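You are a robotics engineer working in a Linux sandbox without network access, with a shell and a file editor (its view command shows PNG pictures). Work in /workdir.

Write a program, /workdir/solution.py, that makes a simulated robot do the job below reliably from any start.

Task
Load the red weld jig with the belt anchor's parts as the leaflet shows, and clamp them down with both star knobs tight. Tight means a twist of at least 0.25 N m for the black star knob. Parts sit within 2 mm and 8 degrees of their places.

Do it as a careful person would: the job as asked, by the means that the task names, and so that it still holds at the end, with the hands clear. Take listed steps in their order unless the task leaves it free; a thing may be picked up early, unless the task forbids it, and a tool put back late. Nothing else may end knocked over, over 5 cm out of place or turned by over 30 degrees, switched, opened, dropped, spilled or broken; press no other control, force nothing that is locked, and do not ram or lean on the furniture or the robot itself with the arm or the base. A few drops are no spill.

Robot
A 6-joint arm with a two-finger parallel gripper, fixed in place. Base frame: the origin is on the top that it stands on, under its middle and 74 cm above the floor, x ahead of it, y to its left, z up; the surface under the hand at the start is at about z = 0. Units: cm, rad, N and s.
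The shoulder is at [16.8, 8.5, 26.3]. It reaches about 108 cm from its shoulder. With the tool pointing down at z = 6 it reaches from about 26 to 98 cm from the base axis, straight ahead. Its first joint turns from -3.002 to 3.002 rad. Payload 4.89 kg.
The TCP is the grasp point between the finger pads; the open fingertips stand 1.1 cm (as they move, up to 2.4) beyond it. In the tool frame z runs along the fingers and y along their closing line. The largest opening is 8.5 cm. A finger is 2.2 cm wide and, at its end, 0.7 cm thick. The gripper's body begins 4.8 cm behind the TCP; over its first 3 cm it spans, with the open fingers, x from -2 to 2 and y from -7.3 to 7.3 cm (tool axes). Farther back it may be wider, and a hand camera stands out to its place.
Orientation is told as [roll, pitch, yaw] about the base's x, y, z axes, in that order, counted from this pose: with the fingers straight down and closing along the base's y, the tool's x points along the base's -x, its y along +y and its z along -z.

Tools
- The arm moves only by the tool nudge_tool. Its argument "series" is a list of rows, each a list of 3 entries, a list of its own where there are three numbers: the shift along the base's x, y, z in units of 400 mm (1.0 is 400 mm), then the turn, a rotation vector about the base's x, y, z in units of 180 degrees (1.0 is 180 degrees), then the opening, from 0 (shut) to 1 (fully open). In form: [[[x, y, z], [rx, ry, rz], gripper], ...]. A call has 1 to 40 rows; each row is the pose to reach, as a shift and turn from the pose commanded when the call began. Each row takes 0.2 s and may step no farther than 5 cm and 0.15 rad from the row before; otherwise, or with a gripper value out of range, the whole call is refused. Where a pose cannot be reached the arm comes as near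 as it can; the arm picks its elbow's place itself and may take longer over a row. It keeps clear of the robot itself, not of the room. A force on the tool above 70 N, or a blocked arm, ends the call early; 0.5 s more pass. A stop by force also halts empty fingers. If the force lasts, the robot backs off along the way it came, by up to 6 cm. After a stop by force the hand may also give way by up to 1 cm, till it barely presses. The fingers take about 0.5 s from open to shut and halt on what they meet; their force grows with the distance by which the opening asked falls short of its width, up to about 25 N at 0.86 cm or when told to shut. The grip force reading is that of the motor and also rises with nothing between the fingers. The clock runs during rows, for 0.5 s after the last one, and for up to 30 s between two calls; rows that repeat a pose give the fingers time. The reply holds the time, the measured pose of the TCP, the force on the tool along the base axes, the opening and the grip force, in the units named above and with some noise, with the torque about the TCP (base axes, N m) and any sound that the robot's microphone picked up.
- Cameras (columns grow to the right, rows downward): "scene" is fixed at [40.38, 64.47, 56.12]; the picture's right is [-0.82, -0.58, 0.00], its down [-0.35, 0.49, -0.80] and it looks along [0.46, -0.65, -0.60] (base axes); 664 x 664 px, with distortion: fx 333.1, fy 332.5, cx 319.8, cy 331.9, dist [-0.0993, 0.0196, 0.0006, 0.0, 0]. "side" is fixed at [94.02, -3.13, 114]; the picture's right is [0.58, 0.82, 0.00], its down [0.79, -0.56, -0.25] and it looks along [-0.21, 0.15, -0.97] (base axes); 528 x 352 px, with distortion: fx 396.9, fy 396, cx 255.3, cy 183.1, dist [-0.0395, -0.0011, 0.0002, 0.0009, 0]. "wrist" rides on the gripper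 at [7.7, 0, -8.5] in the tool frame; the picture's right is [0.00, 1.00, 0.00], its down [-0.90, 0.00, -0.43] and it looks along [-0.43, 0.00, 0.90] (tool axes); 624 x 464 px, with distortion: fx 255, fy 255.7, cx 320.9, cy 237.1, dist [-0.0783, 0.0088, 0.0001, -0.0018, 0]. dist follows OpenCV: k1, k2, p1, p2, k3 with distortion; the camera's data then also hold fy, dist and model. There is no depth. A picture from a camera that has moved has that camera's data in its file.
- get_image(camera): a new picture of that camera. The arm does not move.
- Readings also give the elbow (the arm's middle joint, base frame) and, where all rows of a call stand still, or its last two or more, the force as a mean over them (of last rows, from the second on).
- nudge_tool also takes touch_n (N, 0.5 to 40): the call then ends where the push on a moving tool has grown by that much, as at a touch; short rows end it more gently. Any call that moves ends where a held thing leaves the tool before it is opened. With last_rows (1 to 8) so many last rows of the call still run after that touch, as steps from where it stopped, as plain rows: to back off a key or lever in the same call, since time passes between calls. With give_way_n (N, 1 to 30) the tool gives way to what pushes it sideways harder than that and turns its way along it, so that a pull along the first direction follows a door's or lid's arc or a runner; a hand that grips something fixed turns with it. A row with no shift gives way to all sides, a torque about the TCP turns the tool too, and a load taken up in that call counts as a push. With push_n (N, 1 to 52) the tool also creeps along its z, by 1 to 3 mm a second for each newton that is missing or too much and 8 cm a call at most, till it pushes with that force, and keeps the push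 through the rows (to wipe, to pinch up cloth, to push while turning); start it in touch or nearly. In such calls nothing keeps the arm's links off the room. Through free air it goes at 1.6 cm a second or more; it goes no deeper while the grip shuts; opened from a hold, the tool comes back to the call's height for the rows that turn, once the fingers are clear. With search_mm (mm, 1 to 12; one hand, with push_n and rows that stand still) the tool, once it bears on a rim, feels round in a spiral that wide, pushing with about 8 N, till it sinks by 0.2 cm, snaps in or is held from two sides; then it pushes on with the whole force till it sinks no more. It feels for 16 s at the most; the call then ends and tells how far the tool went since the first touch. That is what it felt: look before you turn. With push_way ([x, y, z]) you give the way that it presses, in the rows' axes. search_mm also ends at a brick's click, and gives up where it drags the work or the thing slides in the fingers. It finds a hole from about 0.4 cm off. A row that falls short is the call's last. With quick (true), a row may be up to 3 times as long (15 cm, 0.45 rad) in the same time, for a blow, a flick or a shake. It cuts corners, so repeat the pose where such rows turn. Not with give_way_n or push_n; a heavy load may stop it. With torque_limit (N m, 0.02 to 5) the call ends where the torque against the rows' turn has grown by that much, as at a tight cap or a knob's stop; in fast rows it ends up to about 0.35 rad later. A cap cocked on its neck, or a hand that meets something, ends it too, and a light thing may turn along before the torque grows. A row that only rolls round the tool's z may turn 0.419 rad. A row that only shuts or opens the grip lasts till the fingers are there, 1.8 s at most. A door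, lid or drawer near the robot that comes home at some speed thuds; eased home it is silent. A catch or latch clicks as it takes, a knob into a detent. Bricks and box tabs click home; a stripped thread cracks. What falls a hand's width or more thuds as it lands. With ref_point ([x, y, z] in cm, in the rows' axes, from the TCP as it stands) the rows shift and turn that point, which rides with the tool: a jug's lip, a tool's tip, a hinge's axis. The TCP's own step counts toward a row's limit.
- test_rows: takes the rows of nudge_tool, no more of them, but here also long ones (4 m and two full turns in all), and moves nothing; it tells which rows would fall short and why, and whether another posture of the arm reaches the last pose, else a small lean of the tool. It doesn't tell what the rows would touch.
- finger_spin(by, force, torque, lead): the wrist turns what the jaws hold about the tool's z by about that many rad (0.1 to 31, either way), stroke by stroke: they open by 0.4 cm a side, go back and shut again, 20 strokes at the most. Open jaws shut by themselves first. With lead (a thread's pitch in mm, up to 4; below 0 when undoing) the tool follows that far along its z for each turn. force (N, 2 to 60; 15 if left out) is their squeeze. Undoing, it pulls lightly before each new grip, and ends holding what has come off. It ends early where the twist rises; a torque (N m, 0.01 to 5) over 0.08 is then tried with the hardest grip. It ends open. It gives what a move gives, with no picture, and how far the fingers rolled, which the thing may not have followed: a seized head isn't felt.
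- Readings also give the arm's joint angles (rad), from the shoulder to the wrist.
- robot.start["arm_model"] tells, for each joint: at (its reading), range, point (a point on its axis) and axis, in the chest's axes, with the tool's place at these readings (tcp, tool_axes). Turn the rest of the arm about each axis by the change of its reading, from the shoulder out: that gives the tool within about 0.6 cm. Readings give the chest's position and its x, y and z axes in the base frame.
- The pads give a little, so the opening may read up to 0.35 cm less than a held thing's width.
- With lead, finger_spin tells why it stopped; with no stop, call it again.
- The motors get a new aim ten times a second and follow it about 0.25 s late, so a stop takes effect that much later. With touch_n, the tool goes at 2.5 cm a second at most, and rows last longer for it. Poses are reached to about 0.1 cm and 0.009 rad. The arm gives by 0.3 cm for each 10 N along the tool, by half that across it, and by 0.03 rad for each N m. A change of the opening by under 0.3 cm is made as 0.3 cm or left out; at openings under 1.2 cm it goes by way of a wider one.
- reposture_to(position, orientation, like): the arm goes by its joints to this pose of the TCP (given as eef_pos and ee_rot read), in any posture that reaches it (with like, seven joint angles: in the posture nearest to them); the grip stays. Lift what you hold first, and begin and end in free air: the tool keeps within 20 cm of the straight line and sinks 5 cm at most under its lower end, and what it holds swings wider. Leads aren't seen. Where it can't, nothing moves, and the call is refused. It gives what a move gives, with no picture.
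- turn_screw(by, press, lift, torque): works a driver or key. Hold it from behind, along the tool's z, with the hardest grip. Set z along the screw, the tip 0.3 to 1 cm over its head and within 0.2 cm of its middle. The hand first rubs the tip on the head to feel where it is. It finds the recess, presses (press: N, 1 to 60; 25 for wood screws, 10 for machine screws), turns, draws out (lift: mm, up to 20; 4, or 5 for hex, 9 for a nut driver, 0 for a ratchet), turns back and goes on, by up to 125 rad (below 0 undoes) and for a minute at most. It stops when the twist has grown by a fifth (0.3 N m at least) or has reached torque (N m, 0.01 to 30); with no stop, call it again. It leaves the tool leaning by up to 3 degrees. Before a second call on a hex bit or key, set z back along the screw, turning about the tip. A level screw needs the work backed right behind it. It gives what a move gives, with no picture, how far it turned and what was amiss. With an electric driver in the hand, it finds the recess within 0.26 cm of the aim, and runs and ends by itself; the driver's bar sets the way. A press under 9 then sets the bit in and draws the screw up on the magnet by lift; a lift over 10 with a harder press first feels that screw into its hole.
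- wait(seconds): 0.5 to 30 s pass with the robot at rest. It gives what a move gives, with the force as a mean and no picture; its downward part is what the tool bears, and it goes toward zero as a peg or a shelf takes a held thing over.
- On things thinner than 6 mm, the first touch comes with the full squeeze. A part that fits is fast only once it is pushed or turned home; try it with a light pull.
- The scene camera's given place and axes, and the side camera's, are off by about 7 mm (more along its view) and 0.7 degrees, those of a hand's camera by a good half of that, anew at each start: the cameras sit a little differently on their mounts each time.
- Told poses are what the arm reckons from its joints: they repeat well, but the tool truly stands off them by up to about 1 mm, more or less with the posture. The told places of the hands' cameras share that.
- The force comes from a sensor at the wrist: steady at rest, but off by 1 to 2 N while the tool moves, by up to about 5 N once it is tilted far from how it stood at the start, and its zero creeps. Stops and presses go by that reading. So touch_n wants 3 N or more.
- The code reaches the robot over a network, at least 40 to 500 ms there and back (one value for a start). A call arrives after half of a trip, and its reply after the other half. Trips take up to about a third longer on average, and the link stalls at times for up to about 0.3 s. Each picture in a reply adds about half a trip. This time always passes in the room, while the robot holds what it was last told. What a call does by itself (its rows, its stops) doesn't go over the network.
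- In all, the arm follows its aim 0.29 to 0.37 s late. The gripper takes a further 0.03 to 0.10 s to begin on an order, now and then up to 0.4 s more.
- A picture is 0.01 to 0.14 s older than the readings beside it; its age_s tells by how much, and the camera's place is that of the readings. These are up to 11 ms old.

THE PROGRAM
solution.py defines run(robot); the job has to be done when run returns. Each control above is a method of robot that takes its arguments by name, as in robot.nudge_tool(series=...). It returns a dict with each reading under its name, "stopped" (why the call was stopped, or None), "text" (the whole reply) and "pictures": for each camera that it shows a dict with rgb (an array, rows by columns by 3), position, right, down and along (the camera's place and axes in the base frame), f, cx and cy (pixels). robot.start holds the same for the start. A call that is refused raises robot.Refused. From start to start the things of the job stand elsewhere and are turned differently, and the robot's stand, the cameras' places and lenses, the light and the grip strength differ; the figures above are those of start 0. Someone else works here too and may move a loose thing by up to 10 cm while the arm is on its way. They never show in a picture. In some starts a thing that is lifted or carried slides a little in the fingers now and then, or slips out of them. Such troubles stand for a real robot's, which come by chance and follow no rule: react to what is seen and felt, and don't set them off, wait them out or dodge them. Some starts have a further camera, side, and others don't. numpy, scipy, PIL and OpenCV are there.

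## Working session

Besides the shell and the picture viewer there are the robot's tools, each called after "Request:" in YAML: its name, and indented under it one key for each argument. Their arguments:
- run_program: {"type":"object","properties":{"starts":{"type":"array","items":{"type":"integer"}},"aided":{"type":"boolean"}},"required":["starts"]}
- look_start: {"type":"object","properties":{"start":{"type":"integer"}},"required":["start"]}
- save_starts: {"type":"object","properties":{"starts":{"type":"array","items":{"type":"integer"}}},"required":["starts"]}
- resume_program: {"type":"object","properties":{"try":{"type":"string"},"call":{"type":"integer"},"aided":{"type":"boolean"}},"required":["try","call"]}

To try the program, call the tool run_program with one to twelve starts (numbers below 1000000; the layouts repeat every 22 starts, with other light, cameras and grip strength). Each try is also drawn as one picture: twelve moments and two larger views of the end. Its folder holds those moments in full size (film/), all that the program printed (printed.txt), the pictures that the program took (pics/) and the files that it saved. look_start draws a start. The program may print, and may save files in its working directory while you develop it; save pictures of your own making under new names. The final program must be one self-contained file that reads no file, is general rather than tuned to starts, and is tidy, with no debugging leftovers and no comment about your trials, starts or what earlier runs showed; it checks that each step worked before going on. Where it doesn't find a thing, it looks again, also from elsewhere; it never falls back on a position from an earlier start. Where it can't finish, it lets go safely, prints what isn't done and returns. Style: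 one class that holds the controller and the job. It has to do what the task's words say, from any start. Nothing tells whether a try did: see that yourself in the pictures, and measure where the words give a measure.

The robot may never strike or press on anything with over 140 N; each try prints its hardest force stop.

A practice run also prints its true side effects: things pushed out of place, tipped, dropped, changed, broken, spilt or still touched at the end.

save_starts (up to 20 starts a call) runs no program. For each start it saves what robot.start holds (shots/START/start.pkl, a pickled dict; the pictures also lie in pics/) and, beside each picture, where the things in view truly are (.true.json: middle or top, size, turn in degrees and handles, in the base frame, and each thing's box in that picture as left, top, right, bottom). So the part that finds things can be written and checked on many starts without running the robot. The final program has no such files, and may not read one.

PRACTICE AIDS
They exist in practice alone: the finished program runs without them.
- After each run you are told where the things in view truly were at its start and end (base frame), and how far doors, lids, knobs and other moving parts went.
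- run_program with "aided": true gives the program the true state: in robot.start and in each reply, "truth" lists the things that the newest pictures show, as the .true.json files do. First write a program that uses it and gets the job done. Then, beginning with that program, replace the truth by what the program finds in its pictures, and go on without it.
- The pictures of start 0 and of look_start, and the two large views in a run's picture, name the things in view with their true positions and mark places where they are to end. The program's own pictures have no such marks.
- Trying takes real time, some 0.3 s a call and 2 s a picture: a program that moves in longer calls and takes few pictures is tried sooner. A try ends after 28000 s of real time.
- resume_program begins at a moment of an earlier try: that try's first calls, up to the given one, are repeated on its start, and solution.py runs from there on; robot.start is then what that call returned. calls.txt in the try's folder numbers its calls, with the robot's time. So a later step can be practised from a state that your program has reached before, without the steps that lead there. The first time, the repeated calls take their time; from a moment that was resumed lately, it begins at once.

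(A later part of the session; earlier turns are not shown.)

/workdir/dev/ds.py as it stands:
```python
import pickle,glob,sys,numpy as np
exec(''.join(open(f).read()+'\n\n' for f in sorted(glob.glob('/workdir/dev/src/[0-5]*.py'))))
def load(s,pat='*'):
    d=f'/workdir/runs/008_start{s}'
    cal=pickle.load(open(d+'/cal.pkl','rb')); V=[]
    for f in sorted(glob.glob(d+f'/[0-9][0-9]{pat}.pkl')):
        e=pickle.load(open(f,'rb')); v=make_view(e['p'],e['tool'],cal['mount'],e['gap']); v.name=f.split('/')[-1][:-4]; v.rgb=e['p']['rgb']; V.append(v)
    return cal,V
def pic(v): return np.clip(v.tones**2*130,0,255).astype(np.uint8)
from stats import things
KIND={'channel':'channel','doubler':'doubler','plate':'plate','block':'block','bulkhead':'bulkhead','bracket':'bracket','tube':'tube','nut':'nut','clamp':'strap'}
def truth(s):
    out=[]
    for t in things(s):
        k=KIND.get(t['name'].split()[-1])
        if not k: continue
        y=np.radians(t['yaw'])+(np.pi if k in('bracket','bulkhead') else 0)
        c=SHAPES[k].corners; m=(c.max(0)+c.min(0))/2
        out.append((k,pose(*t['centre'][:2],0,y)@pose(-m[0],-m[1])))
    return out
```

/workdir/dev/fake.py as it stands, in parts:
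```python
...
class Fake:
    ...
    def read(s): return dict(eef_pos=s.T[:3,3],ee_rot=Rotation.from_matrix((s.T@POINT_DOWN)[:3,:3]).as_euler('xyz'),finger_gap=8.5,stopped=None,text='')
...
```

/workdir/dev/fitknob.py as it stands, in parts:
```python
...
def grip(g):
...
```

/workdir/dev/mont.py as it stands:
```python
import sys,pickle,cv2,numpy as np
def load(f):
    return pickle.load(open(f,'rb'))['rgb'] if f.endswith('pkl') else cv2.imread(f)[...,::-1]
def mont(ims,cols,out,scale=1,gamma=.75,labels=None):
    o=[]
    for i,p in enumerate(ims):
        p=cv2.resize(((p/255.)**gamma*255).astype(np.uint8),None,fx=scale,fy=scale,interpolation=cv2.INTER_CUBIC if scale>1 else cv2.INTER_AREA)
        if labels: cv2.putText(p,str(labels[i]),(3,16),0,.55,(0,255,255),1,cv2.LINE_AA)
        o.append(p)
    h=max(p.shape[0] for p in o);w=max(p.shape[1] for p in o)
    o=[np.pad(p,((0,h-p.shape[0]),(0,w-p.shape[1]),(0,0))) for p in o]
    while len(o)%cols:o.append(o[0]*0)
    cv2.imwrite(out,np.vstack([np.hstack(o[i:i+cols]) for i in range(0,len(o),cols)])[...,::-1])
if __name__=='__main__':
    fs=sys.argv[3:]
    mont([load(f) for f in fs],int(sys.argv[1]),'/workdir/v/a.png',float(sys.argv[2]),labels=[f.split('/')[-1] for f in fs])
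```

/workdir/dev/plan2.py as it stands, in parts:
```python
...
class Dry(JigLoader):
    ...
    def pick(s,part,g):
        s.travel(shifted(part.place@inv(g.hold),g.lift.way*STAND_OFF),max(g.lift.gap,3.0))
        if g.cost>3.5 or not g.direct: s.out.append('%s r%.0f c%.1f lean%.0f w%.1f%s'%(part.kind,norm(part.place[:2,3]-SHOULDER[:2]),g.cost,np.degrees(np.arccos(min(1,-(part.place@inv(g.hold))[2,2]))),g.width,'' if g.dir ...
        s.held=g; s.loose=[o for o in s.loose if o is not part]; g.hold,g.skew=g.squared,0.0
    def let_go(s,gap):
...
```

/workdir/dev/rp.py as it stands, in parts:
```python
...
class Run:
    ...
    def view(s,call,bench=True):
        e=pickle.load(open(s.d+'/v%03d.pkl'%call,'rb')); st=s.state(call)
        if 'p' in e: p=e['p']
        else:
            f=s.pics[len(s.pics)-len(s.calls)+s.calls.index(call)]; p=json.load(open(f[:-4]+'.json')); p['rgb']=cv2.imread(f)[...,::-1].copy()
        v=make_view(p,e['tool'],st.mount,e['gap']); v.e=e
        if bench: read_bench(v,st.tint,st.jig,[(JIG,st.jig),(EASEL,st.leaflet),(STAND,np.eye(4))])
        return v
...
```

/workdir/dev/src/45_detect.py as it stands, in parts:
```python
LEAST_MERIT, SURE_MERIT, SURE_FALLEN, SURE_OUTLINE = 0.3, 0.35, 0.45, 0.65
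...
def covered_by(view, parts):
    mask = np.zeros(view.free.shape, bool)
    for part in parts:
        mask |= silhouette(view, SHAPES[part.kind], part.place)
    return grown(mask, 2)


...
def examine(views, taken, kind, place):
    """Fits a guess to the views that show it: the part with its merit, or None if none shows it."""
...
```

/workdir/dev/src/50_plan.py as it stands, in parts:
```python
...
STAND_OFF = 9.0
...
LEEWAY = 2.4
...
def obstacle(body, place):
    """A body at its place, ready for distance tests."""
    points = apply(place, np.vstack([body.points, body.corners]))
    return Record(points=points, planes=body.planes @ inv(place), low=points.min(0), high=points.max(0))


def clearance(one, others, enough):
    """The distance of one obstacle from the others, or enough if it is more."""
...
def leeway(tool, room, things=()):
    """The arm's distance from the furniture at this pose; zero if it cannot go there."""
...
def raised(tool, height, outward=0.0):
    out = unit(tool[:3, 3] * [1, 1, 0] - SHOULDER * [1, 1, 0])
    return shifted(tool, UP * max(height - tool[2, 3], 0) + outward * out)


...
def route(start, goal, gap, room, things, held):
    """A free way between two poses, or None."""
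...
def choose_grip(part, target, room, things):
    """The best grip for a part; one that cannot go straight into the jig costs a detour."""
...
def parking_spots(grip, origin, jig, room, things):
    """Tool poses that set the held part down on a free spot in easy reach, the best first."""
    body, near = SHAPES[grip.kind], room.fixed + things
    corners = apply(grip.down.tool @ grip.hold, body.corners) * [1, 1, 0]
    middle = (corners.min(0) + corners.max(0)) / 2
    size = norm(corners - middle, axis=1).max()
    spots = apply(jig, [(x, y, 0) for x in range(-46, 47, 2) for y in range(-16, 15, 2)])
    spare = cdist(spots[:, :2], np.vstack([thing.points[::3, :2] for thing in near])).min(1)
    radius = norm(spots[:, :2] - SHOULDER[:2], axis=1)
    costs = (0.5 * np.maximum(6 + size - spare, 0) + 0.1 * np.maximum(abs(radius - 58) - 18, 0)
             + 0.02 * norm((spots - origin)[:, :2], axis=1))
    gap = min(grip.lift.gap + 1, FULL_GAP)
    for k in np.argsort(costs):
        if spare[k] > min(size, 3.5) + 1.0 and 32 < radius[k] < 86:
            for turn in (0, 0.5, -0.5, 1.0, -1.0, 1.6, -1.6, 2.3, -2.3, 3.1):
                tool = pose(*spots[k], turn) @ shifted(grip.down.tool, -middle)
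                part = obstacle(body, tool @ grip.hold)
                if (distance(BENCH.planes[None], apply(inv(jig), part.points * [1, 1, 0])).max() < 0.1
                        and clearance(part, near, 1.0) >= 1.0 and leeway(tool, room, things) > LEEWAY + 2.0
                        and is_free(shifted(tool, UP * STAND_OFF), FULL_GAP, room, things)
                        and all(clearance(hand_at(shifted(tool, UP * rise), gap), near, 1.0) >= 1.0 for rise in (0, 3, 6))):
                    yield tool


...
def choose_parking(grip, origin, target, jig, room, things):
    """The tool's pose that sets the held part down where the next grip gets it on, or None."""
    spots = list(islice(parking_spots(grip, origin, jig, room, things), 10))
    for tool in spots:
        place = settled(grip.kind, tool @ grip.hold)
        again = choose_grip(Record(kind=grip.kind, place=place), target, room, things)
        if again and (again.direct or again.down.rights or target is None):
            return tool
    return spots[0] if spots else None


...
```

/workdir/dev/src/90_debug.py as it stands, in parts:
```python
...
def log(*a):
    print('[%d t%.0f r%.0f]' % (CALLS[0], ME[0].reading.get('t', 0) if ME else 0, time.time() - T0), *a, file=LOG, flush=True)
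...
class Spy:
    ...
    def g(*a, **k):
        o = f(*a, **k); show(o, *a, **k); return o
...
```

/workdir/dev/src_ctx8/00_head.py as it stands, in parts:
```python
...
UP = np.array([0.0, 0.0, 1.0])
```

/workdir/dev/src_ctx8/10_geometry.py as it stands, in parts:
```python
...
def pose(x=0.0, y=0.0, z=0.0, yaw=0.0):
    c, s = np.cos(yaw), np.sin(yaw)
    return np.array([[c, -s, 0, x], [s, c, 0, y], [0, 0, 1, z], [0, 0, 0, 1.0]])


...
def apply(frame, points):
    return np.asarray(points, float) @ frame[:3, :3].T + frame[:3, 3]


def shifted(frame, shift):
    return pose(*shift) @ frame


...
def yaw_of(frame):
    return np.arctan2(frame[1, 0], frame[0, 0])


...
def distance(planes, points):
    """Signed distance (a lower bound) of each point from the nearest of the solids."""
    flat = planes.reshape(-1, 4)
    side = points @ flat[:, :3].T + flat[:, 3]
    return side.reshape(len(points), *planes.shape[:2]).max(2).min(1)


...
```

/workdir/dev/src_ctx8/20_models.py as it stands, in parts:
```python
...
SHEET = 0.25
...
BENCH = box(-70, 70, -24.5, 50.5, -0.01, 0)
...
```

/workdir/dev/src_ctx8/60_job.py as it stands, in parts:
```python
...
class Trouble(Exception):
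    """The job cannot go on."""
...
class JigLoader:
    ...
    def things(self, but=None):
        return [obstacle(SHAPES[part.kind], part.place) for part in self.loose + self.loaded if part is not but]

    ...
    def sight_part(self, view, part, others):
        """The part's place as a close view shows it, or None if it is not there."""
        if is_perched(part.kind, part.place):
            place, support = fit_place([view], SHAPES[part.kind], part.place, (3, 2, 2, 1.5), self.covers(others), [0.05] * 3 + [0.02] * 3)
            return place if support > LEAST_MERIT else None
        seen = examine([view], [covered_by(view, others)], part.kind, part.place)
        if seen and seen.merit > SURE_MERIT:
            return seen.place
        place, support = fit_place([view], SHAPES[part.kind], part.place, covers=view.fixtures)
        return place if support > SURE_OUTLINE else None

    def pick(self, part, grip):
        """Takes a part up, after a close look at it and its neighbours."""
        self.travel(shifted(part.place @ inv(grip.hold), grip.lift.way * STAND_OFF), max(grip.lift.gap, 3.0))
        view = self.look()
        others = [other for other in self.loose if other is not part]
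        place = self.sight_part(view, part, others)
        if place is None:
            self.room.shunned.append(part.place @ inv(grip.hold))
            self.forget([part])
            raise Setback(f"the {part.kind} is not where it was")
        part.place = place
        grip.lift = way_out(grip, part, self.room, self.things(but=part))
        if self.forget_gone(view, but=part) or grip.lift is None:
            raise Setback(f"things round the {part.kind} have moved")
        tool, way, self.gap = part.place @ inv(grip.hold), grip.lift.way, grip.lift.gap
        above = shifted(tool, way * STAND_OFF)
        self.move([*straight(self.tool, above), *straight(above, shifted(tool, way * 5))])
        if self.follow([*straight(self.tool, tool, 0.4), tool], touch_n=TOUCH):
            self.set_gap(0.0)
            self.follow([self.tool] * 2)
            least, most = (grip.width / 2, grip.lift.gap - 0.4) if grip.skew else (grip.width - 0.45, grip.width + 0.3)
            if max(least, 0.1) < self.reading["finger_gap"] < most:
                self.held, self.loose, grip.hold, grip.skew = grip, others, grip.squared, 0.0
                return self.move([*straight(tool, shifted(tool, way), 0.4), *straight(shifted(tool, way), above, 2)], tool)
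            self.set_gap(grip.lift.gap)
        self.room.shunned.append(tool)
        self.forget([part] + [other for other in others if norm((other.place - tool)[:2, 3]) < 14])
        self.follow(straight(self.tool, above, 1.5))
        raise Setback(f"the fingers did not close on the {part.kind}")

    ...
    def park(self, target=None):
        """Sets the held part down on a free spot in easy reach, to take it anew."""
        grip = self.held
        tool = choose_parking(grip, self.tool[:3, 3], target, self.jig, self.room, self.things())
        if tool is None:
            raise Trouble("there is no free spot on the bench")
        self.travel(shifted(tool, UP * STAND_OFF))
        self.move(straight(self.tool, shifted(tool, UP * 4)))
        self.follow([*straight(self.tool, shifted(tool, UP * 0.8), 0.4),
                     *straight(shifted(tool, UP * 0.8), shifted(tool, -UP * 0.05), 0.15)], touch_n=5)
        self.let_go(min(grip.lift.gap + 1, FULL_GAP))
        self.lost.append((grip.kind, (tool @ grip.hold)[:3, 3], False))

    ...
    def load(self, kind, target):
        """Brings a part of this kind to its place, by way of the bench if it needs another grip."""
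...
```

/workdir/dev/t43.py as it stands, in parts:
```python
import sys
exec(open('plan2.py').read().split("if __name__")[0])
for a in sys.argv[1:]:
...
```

```bash
cd /workdir/dev; python3 - <<'E'
p='src/50_plan.py'; s=open(p).read()
s=s.replace('''                part = obstacle(body, tool @ grip.hold)
                if (distance(BENCH.planes[None], apply(inv(jig), part.points * [1, 1, 0])).max() < 0.1
                        and clearance(part, near, 1.0) >= 1.0 and leeway(tool, room, things) > LEEWAY + 2.0
''','''                if (clearance(obstacle(body, tool @ grip.hold), near, 1.0) >= 1.0 and leeway(tool, room, things) > LEEWAY + 2.0
''')
s=s.replace('''    """The tool's pose that sets the held part down where the next grip gets it on, or None."""''','''    """The tool's pose that sets the held part down where the next grip gets it on, at worst where it lay."""''')
s=s.replace("return spots[0] if spots else None","return spots[0] if spots else grip.source @ inv(grip.hold)")
open(p,'w').write(s)
p='src/60_job.py'; s=open(p).read()
s=s.replace('''        if tool is None:
            raise Trouble("there is no free spot on the bench")
''','')
s=s.replace('''                self.held, self.loose, grip.hold, grip.skew = grip, others, grip.squared, 0.0
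''','''                grip.hold, grip.skew, grip.source = grip.squared, 0.0, place
                self.held, self.loose = grip, others
''')
open(p,'w').write(s)
s=open('plan2.py').read()
s=s.replace("g.hold,g.skew=g.squared,0.0","g.hold,g.skew,g.source=g.squared,0.0,part.place")
open('plan2.py','w').write(s)
E
cat > t47.py <<'E'
from plan2 import *
for a in sys.argv[1:]:
    w=pickle.load(open(f'worlds/{a}.pkl','rb')); d=Dry(w)
    part=[p for p in d.loose if p.kind=='channel'][0]
    d.loose=[p for p in d.loose if p.kind!='block']
    target=d.jig@pose(0,0,3); g=choose_grip(part,target,d.room,d.things(but=part))
    if g is None: print(a,'no grip'); continue
    d.pick(part,g); out=[]; h0=g.hold
    for sh in (0,8.5):
        g.hold=h0@pose(sh); t=time.time(); n=len(list(islice(parking_spots(g,d.tool[:3,3],d.jig,d.room,d.things()),10))); t1=time.time()-t
        tool=choose_parking(g,d.tool[:3,3],target,d.jig,d.room,d.things()); pl=inv(d.jig)@tool@g.hold
        out.append('n%d %.1fs %.1fs at %s yaw %.0f route %s'%(n,t1,time.time()-t-t1,pl[:3,3],57.3*yaw_of(pl),route(raised(d.tool,20),shifted(tool,UP*STAND_OFF),g.width,d.room,d.things(),g) is not None))
    print(a,*out,sep=' | ',flush=True)
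E
export OMP_NUM_THREADS=1 OPENBLAS_NUM_THREADS=1; python3 t47.py $(seq 0 10) > a.txt 2>&1 & python3 t47.py $(seq 11 21) > b.txt 2>&1; wait; cat a.txt b.txt
```

```text
0 | n8 1.3s 1.3s at [-46.  -8.   0.] yaw -94 route True | n7 1.2s 1.2s at [ -4. -16.   0.] yaw 176 route True
1 | n10 0.0s 0.1s at [-38. -16.   0.] yaw -5 route True | n10 0.1s 0.1s at [-38. -16.   0.] yaw -5 route True
2 | n10 0.1s 0.1s at [ 46. -16.   0.] yaw -3 route True | n10 0.3s 0.4s at [ 46. -16.   0.] yaw 26 route True
3 | n10 0.0s 0.1s at [-46. -16.   0.] yaw 2 route True | n10 0.0s 0.1s at [-46. -16.   0.] yaw 2 route True
4 | n10 0.4s 0.4s at [ 26. -16.   0.] yaw -55 route True | n10 0.4s 0.4s at [ 26. -16.   0.] yaw -55 route True
5 | n4 1.1s 1.4s at [ 36. -12.   0.] yaw 26 route True | n8 1.3s 1.4s at [ -4. -16.   0.] yaw 175 route True
6 | n10 0.1s 0.1s at [-38. -16.   0.] yaw -2 route True | n10 0.1s 0.1s at [-38. -16.   0.] yaw 176 route True
7 | n2 1.2s 1.4s at [28. -2.  0.] yaw 129 route True | n1 1.4s 1.4s at [ -6. -16.   0.] yaw 175 route True
8 | n9 0.8s 0.9s at [ 32. -14.   0.] yaw 89 route True | n10 0.4s 0.5s at [-10. -16.   0.] yaw -3 route True
9 | n4 0.8s 0.7s at [ 16. -16.   0.] yaw -125 route True | n10 0.2s 0.3s at [  4. -16.   0.] yaw 7 route True
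10 | n10 0.0s 0.1s at [-46.  -8.   0.] yaw -4 route True | n10 0.0s 0.1s at [-46.  -8.   0.] yaw -4 route True
11 | n10 0.1s 0.1s at [-46. -16.   0.] yaw 3 route True | n10 0.0s 0.1s at [-46. -16.   0.] yaw 3 route True
12 | n0 1.4s 1.3s at [ -1.2 -17.4   0. ] yaw 3 route True | n10 0.9s 1.0s at [  4. -16.   0.] yaw 3 route True
13 | n2 0.6s 0.6s at [-18. -16.   0.] yaw -173 route True | n5 0.6s 0.6s at [ -4. -16.   0.] yaw 5 route True
14 | n4 1.0s 1.0s at [-18. -16.   0.] yaw 124 route True | n10 0.5s 0.5s at [-18. -16.   0.] yaw 124 route True
15 | n10 0.1s 0.1s at [-44. -16.   0.] yaw -0 route True | n10 0.1s 0.1s at [-46. -16.   0.] yaw 131 route True
16 | n10 0.8s 0.9s at [-46. -10.   0.] yaw -102 route True | n10 2.1s 2.2s at [-46.  -6.   0.] yaw 47 route True
17 | n2 1.7s 1.7s at [ 46. -12.   0.] yaw 179 route True | n2 1.9s 1.8s at [ 46. -12.   0.] yaw 179 route True
18 | n10 0.1s 0.1s at [ 26. -12.   0.] yaw -132 route True | n10 0.1s 0.1s at [ 26. -12.   0.] yaw -132 route True
19 | n1 1.5s 1.9s at [ -0. -16.   0.] yaw -179 route True | n0 1.7s 1.6s at [  0.7 -17.6   0. ] yaw 3 route True
20 | n10 0.1s 0.1s at [-42. -16.   0.] yaw -24 route True | n10 0.1s 0.1s at [-42. -16.   0.] yaw -24 route True
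21 | n10 0.1s 0.1s at [ 20. -16.   0.] yaw -87 route True | n10 0.2s 0.2s at [ 22. -14.   0.] yaw 96 route True
```

```bash
cd /workdir/dev; cat > t48.py <<'E'
from rp import *
import time, re
np.set_printoptions(precision=2, suppress=True, linewidth=200)
for name in sys.argv[1:]:
  for d in sorted(glob.glob('/workdir/runs/'+name)):
    R=Run(os.path.basename(d)); log=open(d+'/log.txt').read()
    if len(R.pics)!=len(R.calls): print('skip',d); continue
    for m in re.finditer(r' pick (\w+) (\[[^\]]*\]).*\n\[(\d+) [^\]]*\]   seen (\w+) (.*)',log):
        call=int(m[3]); v=R.view(call); e=v.e; xy=np.array(m[2][1:-1].split(),float)
        parts=[Record(kind=k,place=p) for k,p in e['loose']]; part=min(parts,key=lambda p:norm(p.place[:2,3]-xy)); taken=covered_by(v,[p for p in parts if p is not part])
        r=[examine([v],[taken],part.kind,part.place@pose(0,a)) for a in (0,-.25,.25)]
        if r[0] is None or any(x is None for x in r): print(os.path.basename(d),call,part.kind,'None'); continue
        b=max(r,key=lambda x:x.merit); dd=norm((b.place-r[0].place)[:3,3])
        if dd>0.04: print(os.path.basename(d),call,part.kind,['%.2f'%x.merit for x in r],'moved %.2f'%dd, 'yaw %.1f'%(57.3*yaw_of(b.place@inv(r[0].place))),'from prior %.2f -> %.2f'%(norm((part.place-r[0].place)[:3,3]),norm((part.place-b.place)[:3,3])),flush=True)
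E
export OMP_NUM_THREADS=1 OPENBLAS_NUM_THREADS=1; python3 t48.py '036_start4*' > a.txt 2>&1 & python3 t48.py '036_start5*' '035*' > b.txt 2>&1; wait; cat a.txt b.txt
```

```text
036_start45 70 bracket ['0.62', '0.64', '0.45'] moved 0.07 yaw -1.4 from prior 0.03 -> 0.10
036_start48 97 bracket ['0.69', '0.71', '0.60'] moved 0.07 yaw 1.8 from prior 0.01 -> 0.08
036_start49 76 bracket ['0.66', '0.72', '0.66'] moved 0.07 yaw -3.1 from prior 0.02 -> 0.06
036_start51 225 plate ['0.66', '0.66', '0.39'] moved 0.09 yaw -0.0 from prior 0.13 -> 0.09
skip /workdir/runs/036_start52
036_start53 84 bracket ['0.71', '0.75', '0.50'] moved 0.07 yaw 2.4 from prior 0.02 -> 0.05
036_start57 142 bulkhead ['0.51', '0.34', '0.54'] moved 0.10 yaw -0.0 from prior 0.11 -> 0.06
skip /workdir/runs/036_start58
skip /workdir/runs/035_start54
035_start55 82 bracket ['0.58', '0.61', '0.56'] moved 0.29 yaw -6.3 from prior 0.11 -> 0.31
035_start55 159 bulkhead ['0.66', '0.71', '0.56'] moved 0.31 yaw -0.1 from prior 0.02 -> 0.30
035_start55 175 bulkhead ['0.35', '0.35', '0.62'] moved 0.08 yaw 2.4 from prior 0.10 -> 0.14
skip /workdir/runs/035_start64
```

```bash
cd /workdir/dev; python3 - <<'E'
p='src/60_job.py'; s=open(p).read()
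s=s.replace('''        seen = examine([view], [covered_by(view, others)], part.kind, part.place)
        if seen and seen.merit > SURE_MERIT:
            return seen.place
''','''        for aside in (0, -SHEET, SHEET):
            seen = examine([view], [covered_by(view, others)], part.kind, shifted(part.place, aside * view.tool[:3, 1] * [1, 1, 0]))
            if seen and seen.merit > SURE_MERIT:
                return seen.place
''')
open(p,'w').write(s)
E
./build.sh; cat src/30_arm.py src/40_vision.py src/47_fallen.py
```

```text
# ----------------------------------------------------------------------------------------------
# The arm and the hand
# ----------------------------------------------------------------------------------------------

SHOULDER = np.array([6.0, 0.0, 26.3])
UPPER_ARM, FOREARM, WRIST_LINK, WRIST_OFFSET, HAND_LENGTH = 42.5, 39.2, 9.97, 13.4, 24.2
JOINT_LOW = np.array([-2.9, -1.6, 0.14, -1.1, 0.45, -2.98])
JOINT_HIGH = np.array([2.9, 1.9, 2.78, 4.7, 2.7, 2.98])
POINT_DOWN = np.diag([-1.0, 1.0, -1.0, 1.0])
FULL_GAP = 8.5


def arm_axes(turn):
    return np.array([np.cos(turn), np.sin(turn), 0]), np.array([-np.sin(turn), np.cos(turn), 0])


def arm_chain(joints):
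    """The elbow, the forearm's end and the wrist's centre (in the arm's plane), and the tool."""
    out, left = arm_axes(joints[0])
    slope = joints[1] + joints[2]
    droop = slope - joints[3]
    link = np.cos(droop) * out - np.sin(droop) * UP
    elbow = SHOULDER + UPPER_ARM * (np.sin(joints[1]) * out + np.cos(joints[1]) * UP)
    end = elbow + FOREARM * (np.sin(slope) * out + np.cos(slope) * UP)
    wrist = end + WRIST_OFFSET * left + WRIST_LINK * link
    z = np.cos(joints[4]) * left - np.sin(joints[4]) * (np.cos(droop) * UP + np.sin(droop) * out)
    x = -link * np.cos(joints[5]) - np.cross(z, link) * np.sin(joints[5])
    tool = np.eye(4)
    tool[:3] = np.column_stack([x, np.cross(z, x), z, wrist + HAND_LENGTH * z])
    return elbow, end, wrist, tool


def joints_for(tool, limited=True):
    """The joint angles for a pose of the tool, or None if it is out of reach."""
    x, z = tool[:3, 0], tool[:3, 2]
    wrist = tool[:3, 3] - HAND_LENGTH * z - SHOULDER
    radius = np.hypot(wrist[0], wrist[1])
    if limited and radius < WRIST_OFFSET + 4:
        return None
    turn = np.arctan2(wrist[1], wrist[0]) - np.arcsin(min(WRIST_OFFSET / radius, 1))
    out, left = arm_axes(turn)
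    droop = np.arctan2(-z @ out, -z[2])
    link = np.cos(droop) * out - np.sin(droop) * UP
    ahead, height = (wrist - WRIST_LINK * link) @ out, wrist[2] - WRIST_LINK * link[2]
    bend = (ahead ** 2 + height ** 2 - UPPER_ARM ** 2 - FOREARM ** 2) / (2 * UPPER_ARM * FOREARM)
    elbow = np.arccos(np.clip(bend, -1, 1))
    lift = np.arctan2(ahead, height) - np.arctan2(FOREARM * np.sin(elbow),
                                                  UPPER_ARM + FOREARM * np.cos(elbow))
    joints = np.array([turn, lift, elbow, lift + elbow - droop, np.arccos(np.clip(z @ left, -1, 1)),
                       np.arctan2(link @ tool[:3, 1], -link @ x)])
    if limited and not ((joints > JOINT_LOW) & (joints < JOINT_HIGH)).all():
        return None
    return joints


def arm_spheres(joints):
    """Centres and radii of spheres that cover the arm from the shoulder to the flange."""
    elbow, end, wrist, tool = arm_chain(joints)
    left, z = arm_axes(joints[0])[1], tool[:3, 2]
    corner, heel = end + WRIST_OFFSET * left, end + 1.5 * unit(end - elbow)
    links = [(SHOULDER + 13.8 * left, elbow + 13.8 * left, 5.2, 12), (elbow + 17.5 * left, elbow, 6.0, 4),
             (elbow, end, 4.1, 12), (heel, heel, 5.0, 1), (end - 2.5 * left, corner, 4.2, 5),
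             (corner + 0.25 * (corner - wrist), wrist, 4.2, 4), (wrist - 2.5 * z, wrist + 10 * z, 4.2, 6)]
    return (np.vstack([np.linspace(a, b, count) for a, b, _, count in links]),
            np.concatenate([np.full(count, radius) for _, _, radius, count in links]))


def fingertip(gap):
    """How far the fingertips stand beyond the TCP at this opening."""
    return np.sqrt(5.75 ** 2 - (gap / 2 - 0.55) ** 2) - 3.35


@lru_cache(maxsize=None)
def hand_shape(gap):
    """The gripper and its camera in the tool's frame; the first two solids are the pads."""
    y, tip = gap / 2, fingertip(gap)
    swing = 0.8 * (1 - gap / FULL_GAP) - 0.13
    knuckle_y, knuckle_z = 3.06 + 3.18 * np.cos(swing), -8.35 + 3.18 * np.sin(swing)
    links = [
        (1.1, [(y, tip), (y + 0.7, tip), (y + 0.7, tip - 3.75), (y, tip - 3.75)]),
        (0.75, [(y + 0.7, tip - 0.6), (y + 1.3, tip - 1.3), (y + 1.45, tip - 3.9), (y + 0.7, tip - 3.9)]),
        (1.35, [(y + 0.2, tip - 3.8), (y + 1.5, tip - 3.8), (y + 3.1, tip - 4.6), (y + 3.1, tip - 5.6),
                (y + 0.2, tip - 5.0)]),
        (1.95, [(y + 0.15, tip - 4.3), (y + 1.35, tip - 4.3), (2.2, -8), (0.6, -7.5)]),
        (1.35, [(y + 2, tip - 4.7), (y + 3.1, tip - 4.7), (knuckle_y + 0.8, knuckle_z),
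                (knuckle_y, knuckle_z - 0.8), (3, -9)])]
    solids = [bar([(s * a, b) for a, b in profile], -half, half) for half, profile in links for s in SIDES]
    solids += [box(-3.4, 3.4, -4, 4, -14, -6.4), box(3.4, 10, -2.4, 2.4, -12.5, -7)]
    return shape(solids, step=0.6)
# ----------------------------------------------------------------------------------------------
# Pictures
# ----------------------------------------------------------------------------------------------

def camera_pose(picture):
    frame = np.eye(4)
    axes = np.array([picture["right"], picture["down"], picture["along"]], float).T
    frame[:3, :3] = Rotation.from_matrix(axes).as_matrix()
    frame[:3, 3] = picture["position"]
    return frame


def make_view(picture, tool, mount, gap):
    """A hand-camera picture without its distortion, with the pixels that the hand leaves free."""
    rgb = np.asarray(picture["rgb"])
    size = (int(rgb.shape[1] * 1.14), int(rgb.shape[0] * 1.1))
    focal, centre = float(picture["f"]), np.array(size) / 2
    lens = np.array([[focal, 0, picture["cx"]], [0, picture.get("fy", focal), picture["cy"]], [0, 0, 1]])
    ideal = np.array([[focal, 0, centre[0]], [0, focal, centre[1]], [0, 0, 1]])
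    u, v = cv2.initUndistortRectifyMap(lens, np.array(picture.get("dist", np.zeros(5)), float), None,
                                       ideal, size, cv2.CV_32FC1)
    image = cv2.remap(rgb, u, v, cv2.INTER_CUBIC, borderMode=cv2.BORDER_REPLICATE).astype(np.float32)
    framed = (u > 2) & (v > 2) & (u < rgb.shape[1] - 3) & (v < rgb.shape[0] - 3)
    view = Record(tool=tool, camera=tool @ mount, focal=focal, centre=centre, framed=framed, gap=gap,
                  hand=hand_shape(round(max(gap, 0.0), 1)))
    fingers = outline(view, view.hand.solids[:-1], inv(mount))
    view.free = framed & (cv2.dilate(fingers, np.ones((15, 15), np.uint8)) == 0)
    level = np.median(image[view.free])
    view.tones = cv2.GaussianBlur(np.sqrt((image + 2) / (level + 2)), (0, 0), 0.6)
    red, green, blue = cv2.split(np.log(cv2.GaussianBlur(image, (0, 0), 0.9) + 6))
    view.colours = np.dstack([green, red - green, blue - green])
    return view


def project(view, points):
    """Pixels of points that are given in the camera's frame."""
    return points[..., :2] / np.maximum(points[..., 2:], 0.5) * view.focal + view.centre


def pixels(view, points):
    return project(view, apply(inv(view.camera), points))


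def on_plane(view, uv, height):
    """Where the rays through these pixels meet the level plane at this height."""
    uv = np.asarray(uv, float)
    rays = np.concatenate([(uv - view.centre) / view.focal, np.ones_like(uv[..., :1])], -1)
    rays = rays @ view.camera[:3, :3].T
    eye = view.camera[:3, 3]
    return eye + rays * (height - eye[2]) / np.minimum(rays[..., 2:], -1e-3)


def sample(image, uv):
    """The image's nearest values at these pixels, zero outside it."""
    u, v = np.rint(uv[..., 0]).astype(int), np.rint(uv[..., 1]).astype(int)
    inside = (u >= 0) & (v >= 0) & (u < image.shape[1]) & (v < image.shape[0])
    values = image[v * inside, u * inside]
    values[~inside] = 0
    return values


def fill(canvas, uv, value):
    hull = cv2.convexHull(np.rint(np.clip(uv, -60000, 60000) * 16).astype(np.int32))
    cv2.fillConvexPoly(canvas, hull, value, cv2.LINE_8, 4)


def outline(view, solids, relative):
    """The mask of solids whose pose in the camera's frame is given."""
    mask = np.zeros(view.framed.shape, np.uint8)
    for solid in solids:
        corners = apply(relative, solid.corners)
        ends = np.array([corners[list(edge[:2])] for edge in solid.edges])
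        cut = ends[(ends[:, 0, 2] > 1) != (ends[:, 1, 2] > 1)]
        share = (1 - cut[:, :1, 2]) / (cut[:, 1:, 2] - cut[:, :1, 2])
        points = np.vstack([corners[corners[:, 2] > 1], cut[:, 0] + share * (cut[:, 1] - cut[:, 0])])
        if len(points) > 2:
            fill(mask, project(view, points), 1)
    return mask


def visible_edges(view, body, relative, covers=()):
    """The body's edge samples that show in the view, and their weights (contours count most).

    relative is the body's pose in the camera's frame; covers are other things, as (shape, pose).
    """
    eye = inv(relative)[:3, 3]
    sight = eye - body.points
    one, two = (sight * body.one).sum(1) > 0, (sight * body.two).sum(1) > 0
    points = apply(relative, body.points)
    shown = ((one != two) | (one & two & body.sharp)) & (points[:, 2] > 3)
    index = np.nonzero(shown & sample(view.framed, project(view, points)))[0]
    place = view.camera @ relative
    blockers = [(body.planes, np.eye(4)), (view.hand.planes[:-1] - [0, 0, 0, 0.06], inv(view.tool) @ place)]
    blockers += [(cover.planes, inv(at) @ place) for cover, at in covers]
    for planes, frame in blockers:
        if len(index):
            index = index[~hidden(planes, apply(frame, body.lifted[index]), apply(frame, eye))]
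    return index, np.where(one != two, 1.0, 0.6)[index]


def match_edges(view, body, relative, index, reach):
    """Seeks the picture's edge beside each sample: its pixel, normal, offset and strength."""
    uv = project(view, apply(relative, body.points[index]))
    along = unit(project(view, apply(relative, body.points[index] + 0.05 * body.tangents[index])) - uv)
    normal = along[:, ::-1] * [-1, 1]
    steps = np.arange(-reach - 1, reach + 1.01, 0.5)
    line = uv[:, None] + steps[:, None] * normal[:, None]
    profile = sum(cv2.remap(view.tones, (line + k * along[:, None]).astype(np.float32), None,
                            cv2.INTER_LINEAR) for k in (-1, 0, 1)) / 3
    slope = norm(profile[:, 2:] - profile[:, :-2], axis=2)
    before, here, after = slope[:, :-2], slope[:, 1:-1], slope[:, 2:]
    steps = steps[2:-2]
    merit = ((here > before) & (here >= after)) * np.minimum(here, 0.25) * np.exp(-(steps / reach) ** 2)
    best = np.arange(len(index)), merit.argmax(1)
    curve = np.minimum(before[best] - 2 * here[best] + after[best], -1e-6)
    offset = steps[best[1]] + 0.25 * (before[best] - after[best]) / curve
    offset = np.where(merit[best] > 0, offset, reach)
    strength = np.minimum(here[best] / 0.06, 1) ** 2 * (merit[best] > 0)
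    return uv + offset[:, None] * normal, normal, offset, strength


def fit_edges(views, body, relatives, spread, reaches, covers=()):
    """Fits a body's edges to the views.

    relatives(x) gives the body's pose in each view's camera frame, and x starts at zero with the
    given spread. Returns x and the share of the visible edges that the pictures bear out.
    """
    x, prior = np.zeros(len(spread)), np.diag(2 / np.array(spread, float) ** 2)
    support = 0.0
    for turn, reach in enumerate(reaches):
        frames = relatives(x)
        nudged = [relatives(x + 1e-4 * axis) for axis in np.eye(len(x))]
        if turn % 3 == 0:
            shown = [visible_edges(view, body, frame, covers) for view, frame in zip(views, frames)]
        rows = []
        for k, (view, (index, weight)) in enumerate(zip(views, shown)):
            if len(index) > 5:
                found, normal, offset, strength = match_edges(view, body, frames[k], index, reach)
                misses = [((project(view, apply(each[k], body.points[index])) - found) * normal).sum(1)
                          for each in nudged]
                rows.append(np.column_stack([offset, strength, weight, (misses + offset).T / 1e-4]))
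        if not rows:
            return x, 0.0
        rows = np.vstack(rows)
        (offset, strength, weight), slopes = rows[:, :3].T, rows[:, 3:]
        step = np.zeros(len(x))
        for scale in (0.8, 0.5, 0.35, 0.35):
            trust = strength * weight / (1 + ((slopes @ step - offset) / (scale * reach)) ** 2) ** 2
            step = np.linalg.solve(slopes.T @ (trust[:, None] * slopes) + prior,
                                   slopes.T @ (trust * offset) - prior @ x)
        x = x + step
        support = np.average(strength * np.exp(-((slopes @ step - offset) / 1.1) ** 2), weights=weight)
    return x, support


def fit_place(views, body, place, reaches=(4, 3, 2, 2, 1.5, 1.5), covers=(), spread=(1, 1, 0.3)):
    """Refines a body's place: x, y and yaw, or with a spread of six numbers in every way."""
    axes = np.eye(6)[[0, 1, 5] if len(spread) == 3 else slice(6)]
    pivot, cameras = apply(place, body.corners.mean(0)), [inv(view.camera) for view in views]

    def relatives(x):
        at = moved(place, x @ axes, pivot)
        return [camera @ at for camera in cameras]

    x, support = fit_edges(views, body, relatives, spread, reaches, covers)
    return moved(place, x @ axes, pivot), support


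def wood_tint(view):
    """The bench top's two colour ratios: the commonest yellowish ones within the arm's reach."""
    rows, columns = np.nonzero(view.free[::3, ::3])
    places = on_plane(view, np.column_stack([columns, rows]) * 3, 0)
    tints = view.colours[rows * 3, columns * 3, 1:][norm(places[:, :2] - SHOULDER[:2], axis=1) < 100]
    warmth = tints[:, 0] - tints[:, 1]
    return np.median(tints[warmth > 0.8 * np.percentile(warmth, 85)], axis=0)


def find_jig(view, tint):
    """The jig's place from its red plate, or None."""
    redness = (view.colours[..., 1:] - tint).sum(2)
    red = ((redness > 0.22) & (view.colours[..., 2] - tint[1] > 0.08) & view.free).astype(np.uint8)
    red = cv2.morphologyEx(red, cv2.MORPH_OPEN, np.ones((3, 3), np.uint8))
    found = []
    for contour in cv2.findContours(red, cv2.RETR_EXTERNAL, cv2.CHAIN_APPROX_NONE)[0]:
        if len(contour) < 60:
            continue
        rim = on_plane(view, contour[:, 0], 1.3)[:, :2].astype(np.float32)
        middle, (a, b), angle = cv2.minAreaRect(rim)
        if abs(max(a, b) - 30) < 4 and abs(min(a, b) - 18.8) < 4:
            for turn in (0, np.pi):
                guess = pose(*middle, 0, np.radians(angle + 90 * (b > a)) + turn) @ pose(0, 0.6)
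                found.append(fit_place([view], JIG, guess, (6, 5, 4, 3, 2, 2, 1.5), spread=(3, 3, 0.3)))
    place, support = max(found, key=lambda each: each[1], default=(None, 0))
    return place if support > 0.35 else None


def calibrate(views, mount, jig):
    """Fits the camera's place on the hand, together with the jig's, to views from all sides."""
    def relatives(x):
        return [inv(view.tool @ mount @ twist(x[:6])) @ jig @ pose(x[6], x[7], 0, x[8]) for view in views]

    x, support = fit_edges(views, JIG, relatives, [0.4] * 3 + [0.01] * 3 + [2, 2, 0.1],
                           (12, 9, 7, 5, 4, 3, 2, 2, 1.5, 1.5))
    return mount @ twist(x[:6]), jig @ pose(x[6], x[7], 0, x[8]), support
# ----------------------------------------------------------------------------------------------
# Finding a part that has fallen on other things and may lie in any way
# ----------------------------------------------------------------------------------------------

def strange_edges(view, covers):
    """The view's sharp edges that none of the known things accounts for, as doubled directions."""
    doubled = ((cv2.Scharr(view.tones, -1, 1, 0) + 1j * cv2.Scharr(view.tones, -1, 0, 1)) ** 2).sum(2)
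    slope = np.sqrt(doubled)
    sharpness = ramp(cv2.morphologyEx(abs(slope), cv2.MORPH_TOPHAT, np.ones((5, 5))), 0.4, 1.2)
    crest = cv2.Canny(np.int16(100 * slope.real), np.int16(100 * slope.imag), 50, 70, L2gradient=True) > 0
    known = np.uint8(grown(~view.free | silhouette(view, *view.fixtures[1]), 2))
    for body, place in covers:
        relative = inv(view.camera) @ place
        index = visible_edges(view, body, relative)[0]
        ends = [project(view, apply(relative, body.points[index] + s * 0.3 * body.tangents[index])) for s in SIDES]
        cv2.polylines(known, np.int32(np.rint(np.stack(ends, 1))), False, 1, 3)
    return doubled / (abs(doubled) + 1e-6) * sharpness * crest * (known == 0)


def blurred(edges, width):
    return cv2.GaussianBlur(edges.real, (0, 0), width) + 1j * cv2.GaussianBlur(edges.imag, (0, 0), width)


@lru_cache(maxsize=None)
def sketch(kind):
    """Some edge samples and inner points of a part round its middle, and how the samples show from each side."""
    body, chance = SHAPES[kind], np.random.default_rng(0)
    middle, sides = body.corners.mean(0), unit(chance.normal(size=(400, 3)))
    weights = []
    for eye in middle + 27 * sides:
        one, two = (((eye - body.points) * normals).sum(1) > 0 for normals in (body.one, body.two))
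        weights.append(((one != two) + 0.6 * (one & two & body.sharp)) * ~hidden(body.planes, body.lifted, eye))
    some = chance.permutation(len(body.points))[:200]
    inner = np.vstack([(solid.corners + solid.corners.mean(0)) / 2 for solid in body.solids])[:40]
    return Record(middle=middle, size=norm(np.ptp(body.corners, axis=0)), sides=sides, inner=inner - middle,
                  weights=np.float32(weights)[:, some], points=np.float32(body.points[some] - middle),
                  tangents=np.float32(body.tangents[some]))


def sketch_scores(view, edges, kind, turns, spots):
    """For many poses of a part, how well it lies along the given edges, and how much of it has its colour."""
    lines, to_camera = sketch(kind), inv(view.camera)
    turns, spots = np.float32(to_camera[:3, :3] @ turns), np.float32(apply(to_camera, spots))[:, None]
    weights = lines.weights[((spots @ turns)[:, 0] @ lines.sides.T).argmin(1)]
    points, along, inner = (each @ turns.transpose(0, 2, 1) for each in (lines.points, lines.tangents, lines.inner))
    points += spots
    way = along[..., :2] - points[..., :2] / points[..., 2:] * along[..., 2:]
    way = (way[..., 0] - 1j * way[..., 1]) ** 2
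    agreement = -(sample(edges, project(view, points)) * way).real / (abs(way) + 0.1)
    return ((agreement * weights).sum(1) / weights.sum(1) ** 0.5,
            sample(view.looks[COLOURS[kind]], project(view, inner + spots)).mean(1))


def likely_spots(views, edges, kind, around):
    """The few points round a given one where all the views show the most edges beside the part's colour."""
    size = sketch(kind).size
    grid = around * [1, 1, 0] + np.mgrid[-13:13:0.4, -13:13:0.4, 0.5:10:0.4].reshape(3, -1).T
    uvs = np.array([pixels(view, grid) for view in views])
    clues = [abs(blurred(each, 2)) * cv2.dilate(view.looks[COLOURS[kind]], np.ones((5, 5)))
             for view, each in zip(views, edges)]
    odds = np.array([sample(cv2.GaussianBlur(clue, (0, 0), 2.5 * size), uv) for clue, uv in zip(clues, uvs)])
    for _ in range(6):
        best = (odds + 0.002).prod(0).argmax()
        odds *= 1 - 0.8 * np.exp(-(norm(uvs - uvs[:, best, None], axis=2) / (10 + 5 * size)) ** 2)
        yield grid[best]


def likely_poses(views, edges, kind, spot):
    """A few poses of the part near a spot that lie along the given edges, bred from a swarm of random ones."""
    lines, chance = sketch(kind), np.random.default_rng(0)
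    spots = spot + chance.normal(size=(8000, 3)) * (0.3 + 0.1 * lines.size)
    turns = Rotation.random(len(spots), chance).as_matrix()
    for blur, count in zip(np.geomspace(2 + 0.3 * lines.size, 1.2, 9), np.geomspace(400, 6, 9).astype(int)):
        along, tinted = np.mean([sketch_scores(view, blurred(each, blur), kind, turns, spots)
                                 for view, each in zip(views, edges)], 0)
        order = np.argsort(-along * (tinted + 0.1))
        cells = np.round(np.column_stack([spots, 1.5 * turns[..., 2], abs(turns[..., 0])])[order] / 0.8)
        best = order[np.sort(np.unique(cells, axis=0, return_index=True)[1])[:count]]
        parents = np.resize(best, 2500)
        jumps = chance.normal(size=(len(parents), 6)) * chance.uniform(0.2, 1, (len(parents), 1)) * blur
        jumps[:len(best)] = 0
        spots = spots[parents] + 0.08 * jumps[:, :3]
        turns = Rotation.from_rotvec(0.3 / lines.size * jumps[:, 3:]).as_matrix() @ turns[parents]
    return [twist([*at, *rotation_vector(turn)]) @ pose(*-lines.middle) for turn, at in zip(turns, spots[:len(best)])]


def find_fallen(views, kind, around, covers):
    """The likeliest pose of a part round a point, resting on the known things or the bench, and its merit."""
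    body, edges = SHAPES[kind], [strange_edges(view, covers) for view in views]

    def judged(guess):
        place, support = fit_place(views, body, guess, covers=covers, spread=[1] * 3 + [0.3] * 3)
        if kind in REVERSIBLE and place[2, 2] < 0:
            place = place @ moved(np.eye(4), [0, 0, 0, np.pi, 0, 0], sketch(kind).middle)
        points = apply(place, body.points)
        gaps = np.min([points[:, 2], *(distance(cover.planes, apply(inv(at), points)) for cover, at in covers)], 0)
        new = not any(cover is body and same_place(kind, place, at) for cover, at in covers)
        return place, support * np.exp(-6 * np.mean(gaps < -0.15)) * (new and gaps.min() < 0.3)

    return max((judged(guess) for spot in likely_spots(views, edges, kind, around)
                for guess in likely_poses(views, edges, kind, spot)), key=lambda each: each[1])
```

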